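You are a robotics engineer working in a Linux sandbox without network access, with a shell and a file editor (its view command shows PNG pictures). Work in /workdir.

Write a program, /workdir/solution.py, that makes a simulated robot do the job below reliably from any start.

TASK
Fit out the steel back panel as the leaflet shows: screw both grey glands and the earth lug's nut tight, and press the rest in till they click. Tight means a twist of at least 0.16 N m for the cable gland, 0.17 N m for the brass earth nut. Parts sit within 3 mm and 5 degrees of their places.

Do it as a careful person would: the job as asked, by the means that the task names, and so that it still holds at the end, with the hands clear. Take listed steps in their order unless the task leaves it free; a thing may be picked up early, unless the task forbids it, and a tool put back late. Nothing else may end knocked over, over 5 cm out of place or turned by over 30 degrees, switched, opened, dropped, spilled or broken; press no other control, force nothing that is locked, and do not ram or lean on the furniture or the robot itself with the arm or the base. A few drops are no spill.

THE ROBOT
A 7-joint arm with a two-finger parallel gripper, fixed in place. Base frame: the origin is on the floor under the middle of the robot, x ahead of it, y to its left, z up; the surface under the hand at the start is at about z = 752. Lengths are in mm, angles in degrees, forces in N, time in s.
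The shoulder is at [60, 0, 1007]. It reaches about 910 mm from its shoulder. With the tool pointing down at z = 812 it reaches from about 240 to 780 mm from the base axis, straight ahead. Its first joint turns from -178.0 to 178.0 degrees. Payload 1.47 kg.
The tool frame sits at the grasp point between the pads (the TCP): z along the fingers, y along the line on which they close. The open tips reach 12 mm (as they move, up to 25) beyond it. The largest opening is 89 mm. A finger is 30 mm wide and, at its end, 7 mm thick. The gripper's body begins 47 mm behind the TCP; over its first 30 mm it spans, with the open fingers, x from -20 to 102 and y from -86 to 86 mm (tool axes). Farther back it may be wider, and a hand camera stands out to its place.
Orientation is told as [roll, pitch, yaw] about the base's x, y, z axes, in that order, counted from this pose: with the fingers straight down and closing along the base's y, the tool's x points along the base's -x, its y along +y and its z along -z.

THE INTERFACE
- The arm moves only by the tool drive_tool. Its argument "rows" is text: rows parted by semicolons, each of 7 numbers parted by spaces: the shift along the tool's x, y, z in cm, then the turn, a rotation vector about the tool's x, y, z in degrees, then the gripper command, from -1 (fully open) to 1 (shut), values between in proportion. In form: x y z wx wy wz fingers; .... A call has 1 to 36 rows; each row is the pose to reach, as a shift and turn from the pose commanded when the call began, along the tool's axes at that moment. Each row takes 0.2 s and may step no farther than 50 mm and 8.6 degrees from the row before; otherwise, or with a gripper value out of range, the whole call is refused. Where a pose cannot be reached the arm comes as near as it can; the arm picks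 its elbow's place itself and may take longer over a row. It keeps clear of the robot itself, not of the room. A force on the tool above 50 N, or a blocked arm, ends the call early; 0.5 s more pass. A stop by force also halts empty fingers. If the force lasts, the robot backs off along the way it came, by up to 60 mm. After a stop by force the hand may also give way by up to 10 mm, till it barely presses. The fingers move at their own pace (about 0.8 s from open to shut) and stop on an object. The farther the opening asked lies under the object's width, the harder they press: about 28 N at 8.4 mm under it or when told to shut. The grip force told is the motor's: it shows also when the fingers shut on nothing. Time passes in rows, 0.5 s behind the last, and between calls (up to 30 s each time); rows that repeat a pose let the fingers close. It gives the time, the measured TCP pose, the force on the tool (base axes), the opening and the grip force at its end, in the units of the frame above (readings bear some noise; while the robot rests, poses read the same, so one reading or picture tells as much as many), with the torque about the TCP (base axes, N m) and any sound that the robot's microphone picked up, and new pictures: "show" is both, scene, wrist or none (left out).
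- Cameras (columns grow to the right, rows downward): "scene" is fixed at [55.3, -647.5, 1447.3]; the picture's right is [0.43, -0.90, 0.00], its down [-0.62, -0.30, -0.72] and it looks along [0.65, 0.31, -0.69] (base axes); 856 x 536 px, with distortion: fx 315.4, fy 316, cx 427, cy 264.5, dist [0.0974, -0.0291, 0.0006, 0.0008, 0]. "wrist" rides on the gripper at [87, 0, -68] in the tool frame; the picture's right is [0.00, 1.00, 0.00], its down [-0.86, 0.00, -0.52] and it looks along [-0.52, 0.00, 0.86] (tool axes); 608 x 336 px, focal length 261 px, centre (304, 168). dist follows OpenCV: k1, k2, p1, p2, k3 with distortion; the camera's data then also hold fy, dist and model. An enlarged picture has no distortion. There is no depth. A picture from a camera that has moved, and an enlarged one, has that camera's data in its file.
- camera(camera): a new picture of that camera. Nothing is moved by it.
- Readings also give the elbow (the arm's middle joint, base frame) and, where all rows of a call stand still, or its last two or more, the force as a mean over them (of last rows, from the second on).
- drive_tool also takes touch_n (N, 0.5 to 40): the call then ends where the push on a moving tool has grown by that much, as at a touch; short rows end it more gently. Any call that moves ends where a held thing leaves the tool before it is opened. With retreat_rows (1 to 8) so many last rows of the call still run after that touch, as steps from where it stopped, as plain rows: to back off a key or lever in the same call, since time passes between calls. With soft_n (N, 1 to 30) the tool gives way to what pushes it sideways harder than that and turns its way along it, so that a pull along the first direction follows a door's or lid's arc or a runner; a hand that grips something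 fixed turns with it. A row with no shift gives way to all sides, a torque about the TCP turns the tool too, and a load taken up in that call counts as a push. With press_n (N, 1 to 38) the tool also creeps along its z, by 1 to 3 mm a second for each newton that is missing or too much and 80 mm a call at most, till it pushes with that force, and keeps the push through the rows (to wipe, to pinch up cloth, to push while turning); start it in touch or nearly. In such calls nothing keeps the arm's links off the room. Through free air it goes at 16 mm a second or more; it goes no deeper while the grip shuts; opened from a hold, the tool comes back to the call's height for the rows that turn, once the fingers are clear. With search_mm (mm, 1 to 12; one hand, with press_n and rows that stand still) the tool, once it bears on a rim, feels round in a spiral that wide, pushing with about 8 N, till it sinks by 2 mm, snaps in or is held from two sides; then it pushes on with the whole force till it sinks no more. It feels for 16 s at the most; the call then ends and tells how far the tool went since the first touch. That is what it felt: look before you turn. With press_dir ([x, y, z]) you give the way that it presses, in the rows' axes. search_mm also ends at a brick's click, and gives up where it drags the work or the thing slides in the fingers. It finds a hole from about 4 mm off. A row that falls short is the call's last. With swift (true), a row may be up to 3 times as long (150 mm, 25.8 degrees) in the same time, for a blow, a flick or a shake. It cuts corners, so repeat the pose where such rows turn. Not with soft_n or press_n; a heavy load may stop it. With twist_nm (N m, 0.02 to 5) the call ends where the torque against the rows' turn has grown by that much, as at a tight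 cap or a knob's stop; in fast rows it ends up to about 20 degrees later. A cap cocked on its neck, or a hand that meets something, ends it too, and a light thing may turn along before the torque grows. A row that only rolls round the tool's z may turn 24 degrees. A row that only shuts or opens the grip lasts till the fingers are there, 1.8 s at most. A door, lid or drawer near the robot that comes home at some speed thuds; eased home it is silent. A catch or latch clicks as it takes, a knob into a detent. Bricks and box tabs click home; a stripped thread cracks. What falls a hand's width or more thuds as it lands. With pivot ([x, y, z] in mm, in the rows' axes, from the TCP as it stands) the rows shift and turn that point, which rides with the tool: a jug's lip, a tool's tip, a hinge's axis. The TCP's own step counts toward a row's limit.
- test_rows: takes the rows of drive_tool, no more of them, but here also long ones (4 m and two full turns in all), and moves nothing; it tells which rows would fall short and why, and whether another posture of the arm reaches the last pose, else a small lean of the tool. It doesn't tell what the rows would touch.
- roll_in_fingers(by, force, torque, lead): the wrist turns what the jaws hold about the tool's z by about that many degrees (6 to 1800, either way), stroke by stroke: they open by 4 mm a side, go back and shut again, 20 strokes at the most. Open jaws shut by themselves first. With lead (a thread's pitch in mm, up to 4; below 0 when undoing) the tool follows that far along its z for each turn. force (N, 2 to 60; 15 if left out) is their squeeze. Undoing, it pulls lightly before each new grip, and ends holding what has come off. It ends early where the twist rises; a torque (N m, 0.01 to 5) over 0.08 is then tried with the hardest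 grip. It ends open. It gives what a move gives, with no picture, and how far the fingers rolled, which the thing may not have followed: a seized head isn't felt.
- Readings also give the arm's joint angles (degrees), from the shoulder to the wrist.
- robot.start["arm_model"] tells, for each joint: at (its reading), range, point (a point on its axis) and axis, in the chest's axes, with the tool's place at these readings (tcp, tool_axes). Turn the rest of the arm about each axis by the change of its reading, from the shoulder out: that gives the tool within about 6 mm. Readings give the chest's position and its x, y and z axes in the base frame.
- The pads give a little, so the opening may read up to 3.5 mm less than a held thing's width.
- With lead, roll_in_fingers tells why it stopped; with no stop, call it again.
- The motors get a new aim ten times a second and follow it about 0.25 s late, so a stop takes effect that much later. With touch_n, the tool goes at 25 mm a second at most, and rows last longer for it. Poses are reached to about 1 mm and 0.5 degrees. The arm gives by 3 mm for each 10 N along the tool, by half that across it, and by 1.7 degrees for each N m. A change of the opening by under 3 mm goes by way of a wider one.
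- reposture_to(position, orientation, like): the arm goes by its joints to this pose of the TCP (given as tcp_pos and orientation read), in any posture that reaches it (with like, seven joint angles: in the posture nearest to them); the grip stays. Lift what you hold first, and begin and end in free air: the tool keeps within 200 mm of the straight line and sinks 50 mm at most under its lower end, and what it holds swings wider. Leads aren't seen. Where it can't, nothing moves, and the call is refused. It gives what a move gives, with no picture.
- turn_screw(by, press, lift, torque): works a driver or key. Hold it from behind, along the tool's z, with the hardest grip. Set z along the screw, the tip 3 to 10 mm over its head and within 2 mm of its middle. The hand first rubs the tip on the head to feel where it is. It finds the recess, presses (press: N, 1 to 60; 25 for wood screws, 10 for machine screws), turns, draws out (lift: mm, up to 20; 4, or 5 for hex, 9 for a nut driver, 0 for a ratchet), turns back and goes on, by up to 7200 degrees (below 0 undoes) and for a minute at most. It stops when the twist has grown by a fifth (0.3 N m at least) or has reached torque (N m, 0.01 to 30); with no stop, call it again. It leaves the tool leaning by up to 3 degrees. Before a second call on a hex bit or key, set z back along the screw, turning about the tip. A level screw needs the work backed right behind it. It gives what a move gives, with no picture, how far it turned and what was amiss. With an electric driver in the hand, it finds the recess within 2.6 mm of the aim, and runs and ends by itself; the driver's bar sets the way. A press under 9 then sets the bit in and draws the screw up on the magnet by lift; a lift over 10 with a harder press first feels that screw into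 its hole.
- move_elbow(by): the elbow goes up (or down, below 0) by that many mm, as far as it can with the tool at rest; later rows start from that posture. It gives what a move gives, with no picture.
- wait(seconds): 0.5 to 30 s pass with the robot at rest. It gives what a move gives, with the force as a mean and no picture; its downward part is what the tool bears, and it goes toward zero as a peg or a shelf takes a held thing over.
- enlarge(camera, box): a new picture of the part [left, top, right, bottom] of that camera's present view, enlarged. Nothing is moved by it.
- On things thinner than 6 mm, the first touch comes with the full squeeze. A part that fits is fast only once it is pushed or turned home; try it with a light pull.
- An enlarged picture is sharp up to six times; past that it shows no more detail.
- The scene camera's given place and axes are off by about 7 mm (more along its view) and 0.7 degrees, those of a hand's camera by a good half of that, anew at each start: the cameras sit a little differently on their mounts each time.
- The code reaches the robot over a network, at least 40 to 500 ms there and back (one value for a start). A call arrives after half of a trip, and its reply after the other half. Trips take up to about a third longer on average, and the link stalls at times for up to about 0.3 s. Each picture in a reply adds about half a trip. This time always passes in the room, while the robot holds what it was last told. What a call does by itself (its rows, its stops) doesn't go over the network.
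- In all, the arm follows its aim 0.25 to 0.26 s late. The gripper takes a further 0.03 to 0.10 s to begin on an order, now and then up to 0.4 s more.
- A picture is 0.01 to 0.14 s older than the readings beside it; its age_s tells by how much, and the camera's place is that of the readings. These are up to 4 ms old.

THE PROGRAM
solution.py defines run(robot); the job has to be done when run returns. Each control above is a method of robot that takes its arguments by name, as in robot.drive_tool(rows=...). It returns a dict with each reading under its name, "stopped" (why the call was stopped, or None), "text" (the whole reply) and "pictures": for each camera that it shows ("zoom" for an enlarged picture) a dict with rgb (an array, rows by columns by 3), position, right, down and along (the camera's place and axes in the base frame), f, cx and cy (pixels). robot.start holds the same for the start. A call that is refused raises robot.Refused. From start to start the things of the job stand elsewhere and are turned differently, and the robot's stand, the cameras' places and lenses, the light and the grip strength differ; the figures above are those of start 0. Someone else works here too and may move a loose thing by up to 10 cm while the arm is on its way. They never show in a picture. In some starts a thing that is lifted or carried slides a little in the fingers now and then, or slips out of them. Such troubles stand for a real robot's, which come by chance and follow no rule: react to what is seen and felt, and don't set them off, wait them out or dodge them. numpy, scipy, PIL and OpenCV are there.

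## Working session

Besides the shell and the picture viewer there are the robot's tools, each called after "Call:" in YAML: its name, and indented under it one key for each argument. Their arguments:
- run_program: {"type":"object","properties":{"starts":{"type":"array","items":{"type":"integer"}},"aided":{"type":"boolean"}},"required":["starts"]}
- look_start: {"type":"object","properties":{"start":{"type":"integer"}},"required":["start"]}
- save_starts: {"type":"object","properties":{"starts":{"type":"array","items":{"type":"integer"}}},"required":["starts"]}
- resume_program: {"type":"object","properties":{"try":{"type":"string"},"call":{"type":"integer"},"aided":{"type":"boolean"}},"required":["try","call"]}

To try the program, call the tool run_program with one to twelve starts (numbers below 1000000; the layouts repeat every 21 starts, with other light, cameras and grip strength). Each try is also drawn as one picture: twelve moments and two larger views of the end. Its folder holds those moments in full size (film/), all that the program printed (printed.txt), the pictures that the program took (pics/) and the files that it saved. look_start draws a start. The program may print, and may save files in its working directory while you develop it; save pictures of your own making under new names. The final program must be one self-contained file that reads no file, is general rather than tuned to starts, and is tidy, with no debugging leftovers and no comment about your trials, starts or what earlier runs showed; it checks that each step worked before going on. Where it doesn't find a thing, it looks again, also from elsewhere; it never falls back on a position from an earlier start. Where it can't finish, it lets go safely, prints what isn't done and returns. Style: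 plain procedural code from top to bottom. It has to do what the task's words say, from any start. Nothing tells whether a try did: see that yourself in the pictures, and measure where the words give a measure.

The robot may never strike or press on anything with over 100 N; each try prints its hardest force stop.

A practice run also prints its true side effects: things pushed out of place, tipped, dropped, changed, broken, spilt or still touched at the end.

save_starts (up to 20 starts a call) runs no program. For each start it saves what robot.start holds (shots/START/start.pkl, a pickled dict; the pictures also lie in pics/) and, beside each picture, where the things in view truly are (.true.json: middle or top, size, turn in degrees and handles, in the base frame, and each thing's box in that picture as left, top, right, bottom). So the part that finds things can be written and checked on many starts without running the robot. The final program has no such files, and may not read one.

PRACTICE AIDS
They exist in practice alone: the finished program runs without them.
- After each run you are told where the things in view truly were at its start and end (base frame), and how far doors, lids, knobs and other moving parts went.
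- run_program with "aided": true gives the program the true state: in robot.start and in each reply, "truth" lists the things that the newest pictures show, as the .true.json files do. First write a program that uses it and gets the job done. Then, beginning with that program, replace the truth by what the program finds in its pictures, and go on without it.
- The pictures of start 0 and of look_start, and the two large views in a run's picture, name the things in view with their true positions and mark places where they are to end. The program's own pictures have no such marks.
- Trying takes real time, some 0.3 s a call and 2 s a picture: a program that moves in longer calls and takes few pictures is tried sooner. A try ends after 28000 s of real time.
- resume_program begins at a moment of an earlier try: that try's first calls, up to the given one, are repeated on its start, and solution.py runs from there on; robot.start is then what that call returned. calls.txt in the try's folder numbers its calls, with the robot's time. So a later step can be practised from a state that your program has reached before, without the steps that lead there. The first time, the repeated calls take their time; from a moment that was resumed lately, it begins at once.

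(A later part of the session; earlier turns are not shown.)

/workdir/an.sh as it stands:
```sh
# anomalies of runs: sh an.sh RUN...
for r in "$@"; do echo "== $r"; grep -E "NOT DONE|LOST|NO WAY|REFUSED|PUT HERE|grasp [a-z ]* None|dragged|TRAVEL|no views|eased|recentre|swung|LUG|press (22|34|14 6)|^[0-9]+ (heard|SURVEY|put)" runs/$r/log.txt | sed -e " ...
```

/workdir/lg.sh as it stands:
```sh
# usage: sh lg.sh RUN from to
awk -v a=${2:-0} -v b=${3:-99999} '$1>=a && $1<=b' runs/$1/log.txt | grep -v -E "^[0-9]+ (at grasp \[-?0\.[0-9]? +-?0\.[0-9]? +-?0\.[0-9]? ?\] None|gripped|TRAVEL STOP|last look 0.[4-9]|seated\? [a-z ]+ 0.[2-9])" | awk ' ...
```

Call:
run_program:
  starts: [1,7,9,36,38,24,25,33]
  aided: true

```text
start 1: the program ran to its end; ended at 825 s after 439 calls; force stops 0; side effects: none; picture: runs/024_start1/film.png
truly, at the start (base frame, mm): earth lug middle [709.0, 168.0, 767.0], turned -45.0 degrees; rubber buffer middle [157.0, 329.0, 750.0], turned 75.0 degrees; rubber buffer middle [136.0, 594.0, 750.0], turned 133.0 degrees; rubber buffer middle [377.0, 686.0, 750.0], turned -172.0 degrees; rubber buffer middle [190.0, 425.0, 758.0], turned 16.0 degrees; stepped grommet middle [494.0, 479.0, 752.0], turned 108.0 degrees; stepped grommet middle [431.0, 528.0, 752.0], turned 25.0 degrees; stepped grommet middle [225.0, 322.0, 752.0], turned 71.0 degrees; cable clip middle [818.0, 35.0, 751.0], turned 169.0 degrees; cable clip middle [782.0, 229.0, 751.0], turned 120.0 degrees; cable clip middle [605.0, -84.0, 751.0], turned 173.0 degrees; vent grille middle [265.0, 598.0, 757.0], turned -45.0 degrees; green signal lamp middle [545.0, -42.0, 754.0], turned -144.0 degrees; red signal lamp middle [677.0, -120.0, 754.0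], turned -177.0 degrees; cable gland middle [481.0, 23.0, 758.0], turned 21.0 degrees; cable gland middle [354.0, 141.0, 758.0], turned -135.0 degrees
truly, at the end (base frame, mm): earth lug middle [645.0, -120.0, 744.0], turned -172.0 degrees; rubber buffer middle [157.0, 329.0, 750.0], turned 75.0 degrees; rubber buffer middle [136.0, 594.0, 750.0], turned 133.0 degrees; rubber buffer middle [377.0, 686.0, 750.0], turned -172.0 degrees; rubber buffer middle [190.0, 425.0, 758.0], turned 16.0 degrees; stepped grommet middle [494.0, 479.0, 752.0], turned 108.0 degrees; stepped grommet middle [431.0, 528.0, 752.0], turned 25.0 degrees; stepped grommet middle [225.0, 322.0, 752.0], turned 71.0 degrees; cable clip middle [818.0, 35.0, 751.0], turned 169.0 degrees; cable clip middle [782.0, 229.0, 751.0], turned 120.0 degrees; cable clip middle [603.0, -83.0, 751.0], turned 170.0 degrees; vent grille middle [265.0, 598.0, 757.0], turned -45.0 degrees; green signal lamp middle [545.0, -42.0, 754.0], turned -144.0 degrees; red signal lamp middle [677.0, -120.0, 754.0], turned -176.0 degrees; cable gland middle [481.0, 23.0, 758.0], turned 21.0 degrees; cable gland middle [354.0, 141.0, 758.0], turned -135.0 degrees
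Not done: lug, nut

start 7: the program ran to its end; ended at 952 s after 465 calls; force stops 0; side effects: none; picture: runs/024_start7/film.png
truly, at the start (base frame, mm): earth lug middle [571.0, -136.0, 767.0], turned -98.0 degrees; rubber buffer middle [296.0, 562.0, 750.0], turned -169.0 degrees; rubber buffer middle [661.0, 416.0, 750.0], turned 94.0 degrees; rubber buffer middle [383.0, 407.0, 758.0], turned 52.0 degrees; rubber buffer middle [379.0, 599.0, 750.0], turned -49.0 degrees; stepped grommet middle [298.0, 199.0, 752.0], turned -72.0 degrees; stepped grommet middle [309.0, 261.0, 752.0], turned 70.0 degrees; stepped grommet middle [574.0, 615.0, 752.0], turned -29.0 degrees; cable clip middle [626.0, 131.0, 751.0], turned 76.0 degrees; cable clip middle [444.0, -164.0, 760.0], turned 1.0 degrees; cable clip middle [297.0, -44.0, 751.0], turned 15.0 degrees; vent grille middle [301.0, 481.0, 748.0], turned -3.0 degrees; green signal lamp middle [521.0, -335.0, 754.0], turned 134.0 degrees; red signal lamp middle [332.0, 151.0, 754.0], turned 91.0 degrees; cable gland middle [310.0, -92.0, 758.0], turned 20.0 degrees; cable gland middle [327.0, 40.0, 758.0], turned -123.0 degrees
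truly, at the end (base frame, mm): earth lug middle [475.0, 290.0, 774.0], turned -90.0 degrees; rubber buffer middle [296.0, 562.0, 750.0], turned -169.0 degrees; rubber buffer middle [661.0, 416.0, 750.0], turned 94.0 degrees; rubber buffer middle [383.0, 407.0, 758.0], turned 52.0 degrees; rubber buffer middle [379.0, 599.0, 750.0], turned -49.0 degrees; stepped grommet middle [298.0, 199.0, 752.0], turned -72.0 degrees; stepped grommet middle [309.0, 261.0, 752.0], turned 70.0 degrees; stepped grommet middle [574.0, 615.0, 752.0], turned -29.0 degrees; cable clip middle [626.0, 131.0, 751.0], turned 76.0 degrees; cable clip middle [444.0, -164.0, 760.0], turned 1.0 degrees; cable clip middle [297.0, -44.0, 751.0], turned 15.0 degrees; vent grille middle [301.0, 481.0, 748.0], turned -3.0 degrees; green signal lamp middle [521.0, -335.0, 754.0], turned 134.0 degrees; red signal lamp middle [332.0, 151.0, 754.0], turned 91.0 degrees; cable gland middle [310.0, -92.0, 758.0], turned 20.0 degrees; cable gland middle [327.0, 40.0, 758.0], turned -123.0 degrees
The panel is fitted out.

start 9: the program ran to its end; ended at 1057 s after 650 calls; force stops 0; side effects: none; picture: runs/024_start9/film.png
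truly, at the start (base frame, mm): earth lug middle [670.0, -83.0, 767.0], turned -90.0 degrees; rubber buffer middle [709.0, 427.0, 751.0], turned 17.0 degrees; rubber buffer middle [659.0, 526.0, 753.0], turned 139.0 degrees; rubber buffer middle [735.0, 264.0, 751.0], turned -59.0 degrees; rubber buffer middle [435.0, 350.0, 750.0], turned -74.0 degrees; stepped grommet middle [424.0, 570.0, 752.0], turned 9.0 degrees; stepped grommet middle [449.0, 642.0, 752.0], turned -171.0 degrees; stepped grommet middle [436.0, 248.0, 752.0], turned -94.0 degrees; cable clip middle [720.0, -32.0, 751.0], turned -175.0 degrees; cable clip middle [484.0, -21.0, 751.0], turned 0.0 degrees; cable clip middle [439.0, -53.0, 752.0], turned 130.0 degrees; vent grille middle [798.0, 445.0, 748.0], turned -133.0 degrees; green signal lamp middle [382.0, -124.0, 754.0], turned -72.0 degrees; red signal lamp middle [395.0, -189.0, 754.0], turned 26.0 degrees; cable gland middle [407.0, 142.0, 758.0], turned 23.0 degrees; cable gland middle [401.0, 75.0, 758.0], turned 142.0 degrees
truly, at the end (base frame, mm): earth lug middle [430.0, -308.0, 762.0], turned -135.0 degrees; rubber buffer middle [709.0, 427.0, 751.0], turned 17.0 degrees; rubber buffer middle [659.0, 526.0, 753.0], turned 139.0 degrees; rubber buffer middle [735.0, 264.0, 751.0], turned -59.0 degrees; rubber buffer middle [435.0, 350.0, 750.0], turned -74.0 degrees; stepped grommet middle [424.0, 570.0, 752.0], turned 9.0 degrees; stepped grommet middle [449.0, 642.0, 752.0], turned -171.0 degrees; stepped grommet middle [436.0, 248.0, 752.0], turned -94.0 degrees; cable clip middle [484.0, -21.0, 751.0], turned 0.0 degrees; cable clip middle [439.0, -53.0, 752.0], turned 130.0 degrees; green signal lamp middle [382.0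, -124.0, 754.0], turned -72.0 degrees; red signal lamp middle [395.0, -189.0, 754.0], turned 26.0 degrees; cable gland middle [407.0, 142.0, 758.0], turned 23.0 degrees; cable gland middle [401.0, 75.0, 758.0], turned 142.0 degrees; brass earth nut middle [522.0, -270.0, 749.0], turned 58.0 degrees
Not done: lug, nut

start 36: the program ran to its end; ended at 2537 s after 1078 calls; force stops 0; side effects: none; picture: runs/024_start36/film.png
truly, at the start (base frame, mm): earth lug middle [566.0, -437.0, 767.0], turned -96.0 degrees; rubber buffer middle [632.0, 17.0, 750.0], turned -58.0 degrees; rubber buffer middle [564.0, 339.0, 750.0], turned -141.0 degrees; rubber buffer middle [632.0, 279.0, 750.0], turned 111.0 degrees; rubber buffer middle [340.0, 166.0, 750.0], turned -140.0 degrees; stepped grommet middle [519.0, 284.0, 752.0], turned -158.0 degrees; stepped grommet middle [552.0, 171.0, 755.0], turned 133.0 degrees; stepped grommet middle [363.0, 290.0, 752.0], turned 12.0 degrees; cable clip middle [639.0, -273.0, 751.0], turned 40.0 degrees; cable clip middle [358.0, -371.0, 751.0], turned 180.0 degrees; cable clip middle [315.0, -338.0, 751.0], turned 1.0 degrees; vent grille middle [727.0, 168.0, 748.0], turned 24.0 degrees; green signal lamp middle [307.0, -175.0, 754.0], turned -17.0 degrees; red signal lamp middle [427.0, -629.0, 751.0], turned -22.0 degrees; cable gland middle [538.0, -626.0, 753.0], turned -139.0 degrees; cable gland middle [301.0, -419.0, 758.0], turned 121.0 degrees
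truly, at the end (base frame, mm): earth lug middle [475.0, -9.0, 774.0], turned -90.0 degrees; rubber buffer middle [558.0, 18.0, 773.0], turned -96.0 degrees; rubber buffer middle [558.0, -318.0, 773.0], turned 180.0 degrees; rubber buffer middle [392.0, 18.0, 773.0], turned 86.0 degrees; rubber buffer middle [392.0, -318.0, 773.0], turned -5.0 degrees; stepped grommet middle [413.0, -85.0, 776.0], turned 63.0 degrees; stepped grommet middle [413.0, -135.0, 776.0], turned 109.0 degrees; stepped grommet middle [413.0, -35.0, 776.0], turned -103.0 degrees; cable clip middle [475.0, -280.0, 774.0], turned 90.0 degrees; cable clip middle [475.0, -170.0, 774.0], turned 90.0 degrees; cable clip middle [475.0, -225.0, 774.0], turned -90.0 degrees; vent grille middle [527.0, -80.0, 772.0], turned -90.0 degrees; green signal lamp middle [537.0, -190.0, 775.0], turned 8.0 degrees; red signal lamp middle [537.0, -245.0, 775.0], turned -75.0 degrees; cable gland middle [413.0, -262.0, 780.0], turned -120.0 degrees; cable gland middle [413.0, -198.0, 780.0], turned 180.0 degrees
The panel is fitted out.

start 38: the program ran to its end; ended at 1731 s after 899 calls; force stops 0; side effects: none; picture: runs/024_start38/film.png
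truly, at the start (base frame, mm): earth lug middle [570.0, -133.0, 767.0], turned -90.0 degrees; rubber buffer middle [631.0, 596.0, 750.0], turned 143.0 degrees; rubber buffer middle [639.0, 316.0, 750.0], turned -178.0 degrees; rubber buffer middle [284.0, 235.0, 750.0], turned -106.0 degrees; rubber buffer middle [656.0, 404.0, 750.0], turned -110.0 degrees; stepped grommet middle [308.0, 310.0, 752.0], turned -152.0 degrees; stepped grommet middle [311.0, 550.0, 752.0], turned 178.0 degrees; stepped grommet middle [297.0, 464.0, 752.0], turned -152.0 degrees; cable clip middle [288.0, -184.0, 751.0], turned 87.0 degrees; cable clip middle [704.0, -143.0, 751.0], turned 85.0 degrees; cable clip middle [643.0, -56.0, 751.0], turned -26.0 degrees; vent grille middle [406.0, 643.0, 748.0], turned 53.0 degrees; green signal lamp middle [506.0, -298.0, 754.0], turned 110.0 degrees; red signal lamp middle [312.0, -121.0, 754.0], turned -102.0 degrees; cable gland middle [366.0, -301.0, 758.0], turned 161.0 degrees; cable gland middle [640.0, -2.0, 758.0], turned -148.0 degrees
truly, at the end (base frame, mm): earth lug middle [475.0, 290.0, 774.0], turned -90.0 degrees; rubber buffer middle [558.0, -18.0, 773.0], turned 91.0 degrees; rubber buffer middle [558.0, 318.0, 773.0], turned 129.0 degrees; rubber buffer middle [392.0, 318.0, 773.0], turned -115.0 degrees; rubber buffer middle [392.0, -18.0, 773.0], turned -160.0 degrees; stepped grommet middle [413.0, 265.0, 776.0], turned -144.0 degrees; stepped grommet middle [413.0, 215.0, 776.0], turned 167.0 degrees; stepped grommet middle [413.0, 165.0, 776.0], turned 177.0 degrees; cable clip middle [475.0, 130.0, 774.0], turned -90.0 degrees; cable clip middle [475.0, 20.0, 774.0], turned 90.0 degrees; cable clip middle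 [475.0, 75.0, 774.0], turned 90.0 degrees; vent grille middle [527.0, 220.0, 772.0], turned 90.0 degrees; green signal lamp middle [537.0, 110.0, 775.0], turned 152.0 degrees; red signal lamp middle [537.0, 55.0, 775.0], turned -98.0 degrees; cable gland middle [413.0, 102.0, 780.0], turned -180.0 degrees; cable gland middle [413.0, 38.0, 780.0], turned 149.0 degrees
The panel is fitted out.

start 24: the program ran to its end; ended at 1876 s after 956 calls; force stops 0; side effects: none; picture: runs/024_start24/film.png
truly, at the start (base frame, mm): earth lug middle [519.0, -390.0, 767.0], turned -89.0 degrees; rubber buffer middle [253.0, 13.0, 750.0], turned 119.0 degrees; rubber buffer middle [297.0, 353.0, 750.0], turned -133.0 degrees; rubber buffer middle [574.0, 350.0, 750.0], turned -7.0 degrees; rubber buffer middle [578.0, 109.0, 750.0], turned 85.0 degrees; stepped grommet middle [274.0, -62.0, 752.0], turned -74.0 degrees; stepped grommet middle [486.0, 354.0, 752.0], turned -145.0 degrees; stepped grommet middle [252.0, 142.0, 752.0], turned 70.0 degrees; cable clip middle [252.0, -236.0, 751.0], turned 170.0 degrees; cable clip middle [643.0, -397.0, 751.0], turned -139.0 degrees; cable clip middle [266.0, -133.0, 751.0], turned 157.0 degrees; vent grille middle [621.0, 214.0, 748.0], turned 99.0 degrees; green signal lamp middle [540.0, -320.0, 759.0], turned -79.0 degrees; red signal lamp middle [588.0, -517.0, 754.0], turned -78.0 degrees; cable gland middle [248.0, -447.0, 758.0], turned 54.0 degrees; cable gland middle [445.0, -544.0, 753.0], turned 18.0 degrees
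truly, at the end (base frame, mm): earth lug middle [425.0, 40.0, 774.0], turned -90.0 degrees; rubber buffer middle [508.0, -268.0, 773.0], turned 46.0 degrees; rubber buffer middle [342.0, 68.0, 773.0], turned -170.0 degrees; rubber buffer middle [342.0, -268.0, 773.0], turned -88.0 degrees; rubber buffer middle [508.0, 68.0, 773.0], turned 140.0 degrees; stepped grommet middle [363.0, 15.0, 776.0], turned -12.0 degrees; stepped grommet middle [363.0, -35.0, 776.0], turned 116.0 degrees; stepped grommet middle [363.0, -85.0, 776.0], turned 24.0 degrees; cable clip middle [425.0, -175.0, 774.0], turned 90.0 degrees; cable clip middle [425.0, -230.0, 774.0], turned -90.0 degrees; cable clip middle [425.0, -120.0, 774.0], turned 90.0 degrees; vent grille middle [477.0, -30.0, 772.0], turned -90.0 degrees; green signal lamp middle [487.0, -140.0, 775.0], turned -3.0 degrees; red signal lamp middle [487.0, -195.0, 775.0], turned 51.0 degrees; cable gland middle [363.0, -148.0, 780.0], turned 120.0 degrees; cable gland middle [363.0, -212.0, 780.0], turned -179.0 degrees
The panel is fitted out.

start 25: the program ran to its end; ended at 2053 s after 1043 calls; force stops 0; side effects: none; picture: runs/024_start25/film.png
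truly, at the start (base frame, mm): earth lug middle [620.0, -233.0, 767.0], turned -90.0 degrees; rubber buffer middle [353.0, 86.0, 750.0], turned 169.0 degrees; rubber buffer middle [343.0, 207.0, 750.0], turned -72.0 degrees; rubber buffer middle [369.0, 497.0, 750.0], turned 110.0 degrees; rubber buffer middle [530.0, 488.0, 750.0], turned -94.0 degrees; stepped grommet middle [574.0, 503.0, 752.0], turned 180.0 degrees; stepped grommet middle [341.0, 277.0, 752.0], turned 124.0 degrees; stepped grommet middle [607.0, 382.0, 755.0], turned 123.0 degrees; cable clip middle [374.0, -326.0, 748.0], turned 128.0 degrees; cable clip middle [381.0, -188.0, 751.0], turned 135.0 degrees; cable clip middle [474.0, -385.0, 751.0], turned 61.0 degrees; vent grille middle [751.0, 322.0, 748.0], turned 67.0 degrees; green signal lamp middle [708.0, -303.0, 754.0], turned -66.0 degrees; red signal lamp middle [355.0, 44.0, 754.0], turned -122.0 degrees; cable gland middle [672.0, 7.0, 758.0], turned 16.0 degrees; cable gland middle [588.0, -385.0, 753.0], turned -9.0 degrees
truly, at the end (base frame, mm): earth lug middle [525.0, 190.0, 774.0], turned -90.0 degrees; rubber buffer middle [608.0, -118.0, 773.0], turned 158.0 degrees; rubber buffer middle [608.0, 218.0, 773.0], turned -101.0 degrees; rubber buffer middle [442.0, 218.0, 773.0], turned 85.0 degrees; rubber buffer middle [442.0, -118.0, 773.0], turned -168.0 degrees; stepped grommet middle [463.0, 115.0, 776.0], turned -142.0 degrees; stepped grommet middle [463.0, 165.0, 776.0], turned 134.0 degrees; stepped grommet middle [463.0, 65.0, 776.0], turned 156.0 degrees; cable clip middle [525.0, -80.0, 774.0], turned -90.0 degrees; cable clip middle [525.0, -25.0, 774.0], turned 90.0 degrees; cable clip middle [525.0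, 30.0, 774.0], turned -90.0 degrees; vent grille middle [577.0, 120.0, 772.0], turned 90.0 degrees; green signal lamp middle [587.0, 10.0, 775.0], turned 169.0 degrees; red signal lamp middle [587.0, -45.0, 775.0], turned 122.0 degrees; cable gland middle [463.0, 2.0, 780.0], turned -120.0 degrees; cable gland middle [463.0, -62.0, 780.0], turned 180.0 degrees
The panel is fitted out.

start 33: the program ran to its end; ended at 1928 s after 992 calls; force stops 0; side effects: none; picture: runs/024_start33/film.png
truly, at the start (base frame, mm): earth lug middle [238.0, -568.0, 767.0], turned -135.0 degrees; rubber buffer middle [664.0, -113.0, 753.0], turned 180.0 degrees; rubber buffer middle [676.0, -257.0, 750.0], turned -63.0 degrees; rubber buffer middle [736.0, -34.0, 750.0], turned 108.0 degrees; rubber buffer middle [536.0, 122.0, 750.0], turned 65.0 degrees; stepped grommet middle [535.0, -391.0, 752.0], turned -174.0 degrees; stepped grommet middle [484.0, 60.0, 752.0], turned 32.0 degrees; stepped grommet middle [625.0, -295.0, 752.0], turned 180.0 degrees; cable clip middle [128.0, -293.0, 751.0], turned -115.0 degrees; cable clip middle [406.0, -480.0, 748.0], turned 40.0 degrees; cable clip middle [28.0, -578.0, 751.0], turned 109.0 degrees; vent grille middle [682.0, 51.0, 748.0], turned -157.0 degrees; green signal lamp middle [-15.0, -553.0, 754.0], turned -145.0 degrees; red signal lamp middle [367.0, -653.0, 754.0], turned 69.0 degrees; cable gland middle [213.0, -205.0, 758.0], turned 50.0 degrees; cable gland middle [143.0, -697.0, 758.0], turned -98.0 degrees
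truly, at the end (base frame, mm): earth lug middle [471.0, -201.0, 774.0], turned -135.0 degrees; rubber buffer middle [311.0, -478.0, 773.0], turned 167.0 degrees; rubber buffer middle [194.0, -361.0, 773.0], turned -146.0 degrees; rubber buffer middle [549.0, -240.0, 773.0], turned 58.0 degrees; rubber buffer middle [431.0, -123.0, 773.0], turned 40.0 degrees; stepped grommet middle [409.0, -175.0, 776.0], turned -176.0 degrees; stepped grommet middle [338.0, -246.0, 776.0], turned -18.0 degrees; stepped grommet middle [373.0, -211.0, 776.0], turned 175.0 degrees; cable clip middle [318.0, -354.0, 774.0], turned -135.0 degrees; cable clip middle [279.0, -392.0, 774.0], turned 45.0 degrees; cable clip middle [357.0, -315.0, 774.0], turned 45.0 degrees; vent grille middle [457.0, -288.0, 772.0], turned -135.0 degrees; green signal lamp middle [387.0, -373.0, 775.0], turned 118.0 degrees; red signal lamp middle [348.0, -412.0, 775.0], turned 81.0 degrees; cable gland middle [248.0, -336.0, 780.0], turned 15.0 degrees; cable gland middle [293.0, -291.0, 780.0], turned 16.0 degrees
The panel is fitted out.
```

```bash
cd /workdir; for s in 1 9 7; do echo "== $s"; sh lg.sh 024_start$s 60 2000 400 | sed -E 's/(black|blue|white|red|green):[0-9.]+\/[0-9]+@-?[0-9]+,-?[0-9]+ ?//g' | cut -c1-200; done
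```

```text
== 1
116 furniture [ 32 219] 2 0.97 [468 222] 2 0.75
116 SURVEY brass:0.91/23@220,-34 black:0.2
142 inspect brass 1.00 -> lug 0.64 [282.8 95.3 27.9] t0 3 e[-0.4 -0.9 0.6] t0
142 --- grasp lug direct True lean 0 tool 0 x 10 open 26 rest 0
179 DROP lug [ 420. -150. 80.]
239 SURVEY brass:0.93/23@220,-34 white:0.3
279 inspect brass 1.00 -> lug -0.06 [299.5 111.2 26.6] t4 5 no truth
351 SURVEY brass:0.87/23@220,-34 black:0.2
371 inspect brass 0.87 -> nut 0.64 [221.3 -34.4 20.5] t53 3 no truth
412 inspect brass 0.30 -> lug -0.06 [294.1 109.4 27. ] t16 5 no truth
485 SURVEY brass:0.91/23@220,-34 white:0.3
507 inspect brass 0.91 -> nut 0.63 [221.1 -34.3 20.6] t53 3 no truth
550 inspect brass 0.30 -> lug -0.07 [269.1 111.3 28. ] t8 5 no truth
619 SURVEY brass:0.91/24@220,-34 black:0.61
641 inspect brass 0.91 -> nut 0.57 [221.6 -34.4 20.3] t55 3 no truth
680 inspect brass 0.30 -> lug -0.06 [278.5 108.7 27.9] t176 5 no truth
749 SURVEY brass:0.92/23@220,-34 white:0.3
769 inspect brass 0.92 -> nut 0.67 [221.3 -34.4 20.6] t53 3 no truth
809 inspect brass 0.30 -> lug -0.03 [274.1 107.9 28.8] t44 5 no truth
825 heard [] cpu 203
== 9
85 furniture [ 64 201] -3 0.93 [468 222] 1 0.77
85 SURVEY brass:0.87/22@196,134 black:
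102 inspect brass 1.00 -> lug 0.61 [282.8 95.1 27.9] t1 3 e[-0.5 0. 0.5] t0
102 --- grasp lug direct True lean 0 tool 0 x 10 open 26 rest 0
127 DROP lug [215. 70. 94.]
168 SURVEY brass:0.86/20@198,134 green
197 inspect brass 1.85 -> lug 0.13 [221.1 82.1 12.5] t165 5 e[14.6 0.8 -9.9] t90
223 inspect brass 0.86 -> nut 0.58 [198. 133.8 10.8] t62 3 no truth
258 inspect brass 1.00 -> lug -0.06 [269.1 112.5 27.4] t160 5 no truth
281 inspect white 0.88 -> clip 0.80 [232. 145.1 11.3] t2 3 e[-0.4 -0.2 -0.1] t0
281 --- grasp lug None
281 --- grasp nut direct False lean 60 tool 2 x -10 open 35 rest 0
301 at grasp [ 0.1 -0.1 -1.6] stopped in row 4: the force on the tool changed by as much as was asked; the commanded pose now lies on the row's line, as far along as the tool got
314 hold 0.40 [-0.1 0.2 -0. ] 0.0 no truth
319 put [470. -52. 0.] [0.1 0.3 0.7] [0.0, -0.2, 0.5] True
359 SURVEY brass:0.87/23@470,-52 black:0.
374 inspect brass 0.87 -> nut 0.68 [469.5 -52.8 9.4] t0 3 no truth
407 inspect brass 0.30 -> lug -0.06 [269.7 110.6 28. ] t4 5 no truth
442 inspect brass 0.29 -> lug -0.08 [119.7 11.1 38.7] t21 5 no truth
484 inspect brass 0.26 -> lug -0.08 [-231.7 -220.8 5.5] t6 5 no truth
525 inspect brass 0.24 -> lug -0.06 [ -19.9 -228.1 6.6] t16 5 no truth
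570 SURVEY brass:0.89/24@470,-52 green
602 inspect brass 1.86 -> lug 0.16 [223.1 70.2 18.7] t5 5 e[ 2.7 -1.2 -3.7] t90
624 inspect white 0.88 -> clip 0.81 [231.9 145.1 11.2] t0 3 e[-0.4 -0. -0.2] t0
624 --- grasp lug direct False lean 0 tool 0 x -0 open 32 rest 0
636 last look 0.08 [-0. 0.3 -0. ]
645 at grasp [ 0.4 0.5 -0. ] None
653 hold 0.20 [-4. -0.3 0. ] -0.5 e[ 0.5 0. -2.8] t90
655 put [ 503. -149. 0.] [-2.7 2.9 15. ] [0.4, 0.1, 0.0] True
679 inspect brass 0.16 -> lug 0.09 [ 509.1 -145.6 4.8] t178 5 e[ -1.4 -1. -17.6] t90
723 SURVEY brass:0.90/23@470,-52 white:
739 inspect brass 0.90 -> nut 0.65 [469.4 -52.7 9.4] t1 3 no truth
773 inspect brass 0.30 -> lug -0.06 [270.4 109.8 27. ] t3 5 no truth
773 inspect: no views brass [372. 362. 15.]
811 inspect brass 0.23 -> lug -0.02 [-357.3 66.4 13.9] t177 5 no truth
841 inspect brass 0.22 -> lug -0.02 [-287.2 131.6 15.2] t157 5 no truth
878 inspect brass 0.22 -> lug -0.02 [-380. 124.6 20.1] t19 5 no truth
910 inspect brass 0.22 -> lug 0.03 [-261.1 131.7 14.1] t167 5 no truth
951 SURVEY brass:0.89/24@470,-52 green
966 inspect brass 0.89 -> nut 0.66 [469.4 -52.7 9.6] t0 3 no truth
996 inspect brass 0.30 -> lug -0.06 [270.5 109.9 27. ] t3 5 no truth
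1041 inspect brass 0.30 -> lug 0.06 [ 509. -145.9 5.1] t173 5 e[ -1.7 -0.9 -17.3] t90
1057 heard [] cpu 393
== 7
110 furniture [-16 210] -3 0.93 [468 231] 2 0.75
110 SURVEY brass:0.70/20@374,22 black:0.43
129 inspect brass 1.00 -> lug 0.61 [285.5 96.4 27.7] t1 3 e[-0.5 -0.6 0.3] t0
129 --- grasp lug direct True lean 0 tool 0 x 10 open 26 rest 0
153 at grasp [ 0. 0.1 -0.3] None
159 DROP lug [290. -0. 85.]
217 SURVEY brass:0.69/20@374,22 brass:0.48/20@292,-0 black:0.47/2
255 inspect brass 1.00 -> lug 0.03 [275.6 109. 29. ] t48 5 no truth
320 SURVEY brass:0.92/23@378,20 white:0.48
337 inspect brass 0.92 -> nut 0.69 [374.7 21.3 25.4] t1 3 no truth
356 inspect brass 0.47 -> lug 0.65 [281.6 0.9 20.6] t0 3 e[-0. -0.5 0.2] t0
391 inspect white 0.48 -> clip 0.01 [267.1 4. 26.6] t25 5 e[ 3.1 13.9 6.3] t0
416 inspect white 0.62 -> clip 0.57 [313.8 -30.4 20. ] t1 3 e[-0.4 -0.7 -0.3] t0
416 --- grasp lug direct True lean 0 tool 0 x 6 open 26 rest 0
443 at grasp [ 0.3 -0.2 -0.3] None
453 DROP lug [-20. -40. 100.]
509 SURVEY brass:0.69/20@374,22 black:0.42
532 inspect brass 1.86 -> lug 0.56 [-30.8 -26.5 35. ] t1 3 e[-0.8 -0.1 0.6] t0
532 --- grasp lug direct True lean 0 tool 0 x 10 open 26 rest 0
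568 DROP lug [100. 150. 70.]
624 SURVEY brass:0.77/20@376,22 black:0.48
647 inspect brass 0.77 -> nut 0.65 [374.7 21.2 25.5] t2 3 no truth
667 inspect brass 0.41 -> lug 0.62 [ 91.4 145. 4.7] t0 3 e[-0.5 -0.6 0.4] t0
667 --- grasp lug direct True lean 0 tool 0 x 10 open 26 rest 0
703 hold 0.57 [-0.5 -0.3 -0.4] -0.9 e[-0.7 -0.8 0. ] t0
716 lug [0. 0. 0.] [-0.4 0.1 -0.1] [0.6, -1.2, -0.1]
721 DONE lug []
730 LUG 0.1 [0.54 0.5 ] [np.float64(0.10694553605151214)] others [(0.52, 0), (0.22, 7), (0.2, -5), (0.15, 12)]
730 --- grasp nut direct True lean 0 tool 0 x 0 open 35 rest 0
757 hold 0.54 [-1.5 0.3 -0.3] 0.0 no truth
769 lowered [-0. 0.7 5.6] 14.3 [-0.1, 1.2, 0.5]
830 roll [-1.556e+02 -1.000e-01 7.190e+01] ['fingers rolled: 1090.0', 'strokes: 7']
906 roll [-155.2 0.4 69.5] ['fingers rolled: 1031.0', 'strokes: 8', 'TORQUE']
936 roll [-155.7 0.5 69.1] ['fingers rolled: 80.0', 'strokes: 4']
940 DONE nut []
949 LUG -0.2 [0.37 0.23] [np.float64(0.10694553605151214)] others [(0.3, 0), (0.11, -9), (0.1, 6), (0.03, -12)]
952 heard [] cpu 146
```

```bash
cd /workdir && sh an.sh 024_start36 024_start38 024_start24 024_start25 024_start33 | sed 's/np.float64//g'
```

```text
== 024_start36
124 SURVEY|207 put|841 press 22 0 [-8.9, 2.2, 22.0] ['heard: snap']|1253 put|1564 put|1675 LUG -0.1 [0.59 0.64] [(-0.06155531595766206)]|1847 SURVEY|1915 put|2040 recentre [-0.2 0.1 1.9]|2156 LUG 0.5 [0.35 0.34] [(-0.06155531595766206)]|2386 REFUSED|2406 put|2537 heard ['snap'] cpu 248|
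== 024_start38
96 SURVEY|216 recentre [ 0.7 -0.4 5.3]|485 press 22 0 [-7.2, -3.3, 21.3] ['heard: snap']|593 press 22 0 [-9.0, -5.9, 21.1] ['heard: snap']|672 TRAVEL STOP [79. 12. 79.] the held thing left the tool; the commanded pose is now the measured one|672 LOST 0.0 [79. 12. 79.] the held thing left the tool; the commanded pose is now the measured one|720 SURVEY|772 REFUSED|789 put|828 TRAVEL STOP [ 459. -133. 70.] the held thing left the tool; the commanded pose is now the measured one|828 LOST 0.1 [ 459. -133. 70.] the held thing left the tool; the commanded pose is now the measured one|874 SURVEY|1207 LUG -0.3 [0.58 0.46] [(0.004788448819056157)]|1321 recentre [ 1.7 -0.9 -0.3]|1433 LUG -0.2 [0.38 0.47] [(0.004788448819056157)]|1528 put|1730 heard ['snap'] cpu 205|
== 024_start24
97 SURVEY|160 put|221 put|290 eased [9.3, 1.4, 2.4] []|515 recentre [-2. -0.3 -1.6]|664 put|809 put|933 put|1194 put|1341 LUG -0.0 [0.62 0.65] [(0.03001516449268138)]|1396 recentre [ 5.2 2.7 -0.2]|1530 recentre [-0.2 -0.2 -2.1]|1573 LUG 1.2 [0.49 0.28] [(0.03001516449268138)]|1668 put|1876 heard ['snap'] cpu 219|
== 024_start25
88 SURVEY|148 put|642 SURVEY|697 --- grasp grommet None|734 dragged 25 40 [40. -0. 0.] [ -0.4 1. -12.1] [-0.3, 0.0, 0.4] []|804 put|990 REFUSED|1002 put|1222 put|1301 press 22 0 [-11.0, -2.7, 23.1] ['heard: snap']|1353 put|1440 REFUSED|1452 put|1490 REFUSED|1502 put|1620 LUG 0.1 [0.63 0.53] [(-0.008621996353610939)]|1735 recentre [ 0.6 -0.2 2.3]|1848 LUG -0.4 [0.38 0.28] [(-0.008621996353610939)]|1956 press 22 0 [-10.2, -3.2, 20.3] ['heard: snap']|2053 heard ['snap'] cpu 293|
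== 024_start33
59 REFUSED|94 SURVEY|186 put|256 eased [5.3, -0.9, 3.9] []|702 put|756 put|1009 put|1064 put|1335 put|1404 LUG -0.2 [0.6 0.6] [(-0.015332142604563614)]|1583 recentre [ 0.3 -0. 2.2]|1642 LUG -0.4 [0.37 0.24] [(-0.015332142604563614)]|1727 put|1928 heard ['snap'] cpu 207|
```

```bash
cd /workdir && ls && wc -l src/*.py && cat final.sh mk.sh && cat x_test.py
```

```text
an.sh
ba0.py
cal0.npy
dev.py
devlog.py
e1.py
final.sh
handv.py
last.sh
lg.sh
lib0.py
lint.py
m2.py
memmon.sh
mk.sh
mont.py
mos.py
ortho.py
ov.py
pics
runs
shots
sidev.py
solution.py
src
src_v019
src_v022
src_v024
start0
t_all.py
t_cal.py
t_det.py
t_diff.py
t_diff2.py
t_edge.py
t_fit.py
t_furn.py
t_g16.py
t_gr.py
t_leaf.py
t_list.py
t_lug.py
t_plan.py
t_ref.py
t_shape.py
t_up.py
tile.py
v_close.py
viz
x_err.py
x_jobs.py
x_test.py
   63 src/a_head.py
  164 src/b_arm.py
  171 src/c_world.py
  219 src/d_camera.py
   92 src/e_parts.py
  136 src/f_survey.py
  151 src/g_look.py
  181 src/h_grasp.py
  401 src/i_act.py
  151 src/j_job.py
 1729 total
cd /workdir; cat $(ls src/[a-z]_*.py) | grep -v '# DEV$' > ${1:-solution.py}
cd /workdir; cat $(ls src/[a-z]_*.py) $1 > solution.py

TCPS = {1: [532, -40, 1037], 7: [451, 74, 1086], 9: [381, 135, 1086]}
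def which():
    return next((k for k in TCPS if np.linalg.norm(np.array(TCPS[k]) - S.robot.start["tcp_pos"]) < 2), None)
def dev_jobs(jobs):
    k = which(); dev_log("which", k)
    return [jobs[11], jobs[12]] if k else jobs
_seat = seat
SEEN = []
def seat(part, job):
    k = which()
    if k and len(SEEN) < 3:
        SEEN.append(1)
        u, v, h = {1: [(420, -150, 0), (60, 10, 30), (212, -60, 0)], 7: [(290, 0, 15), (-20, -40, 30), (100, 150, 0)], 9: [(215, 70, 15), (-70, 10, 30), (-150, -170, 0)]}[k][len(SEEN) - 1]
        if go_near(on_bench(u, v, h + 25), S.R, Z, 45):
            dev_log("DROP", job.kind, to_bench(S.p).round())
            set_fingers(50)
            S.held, S.stale = None, True
            return
    return _seat(part, job)
```

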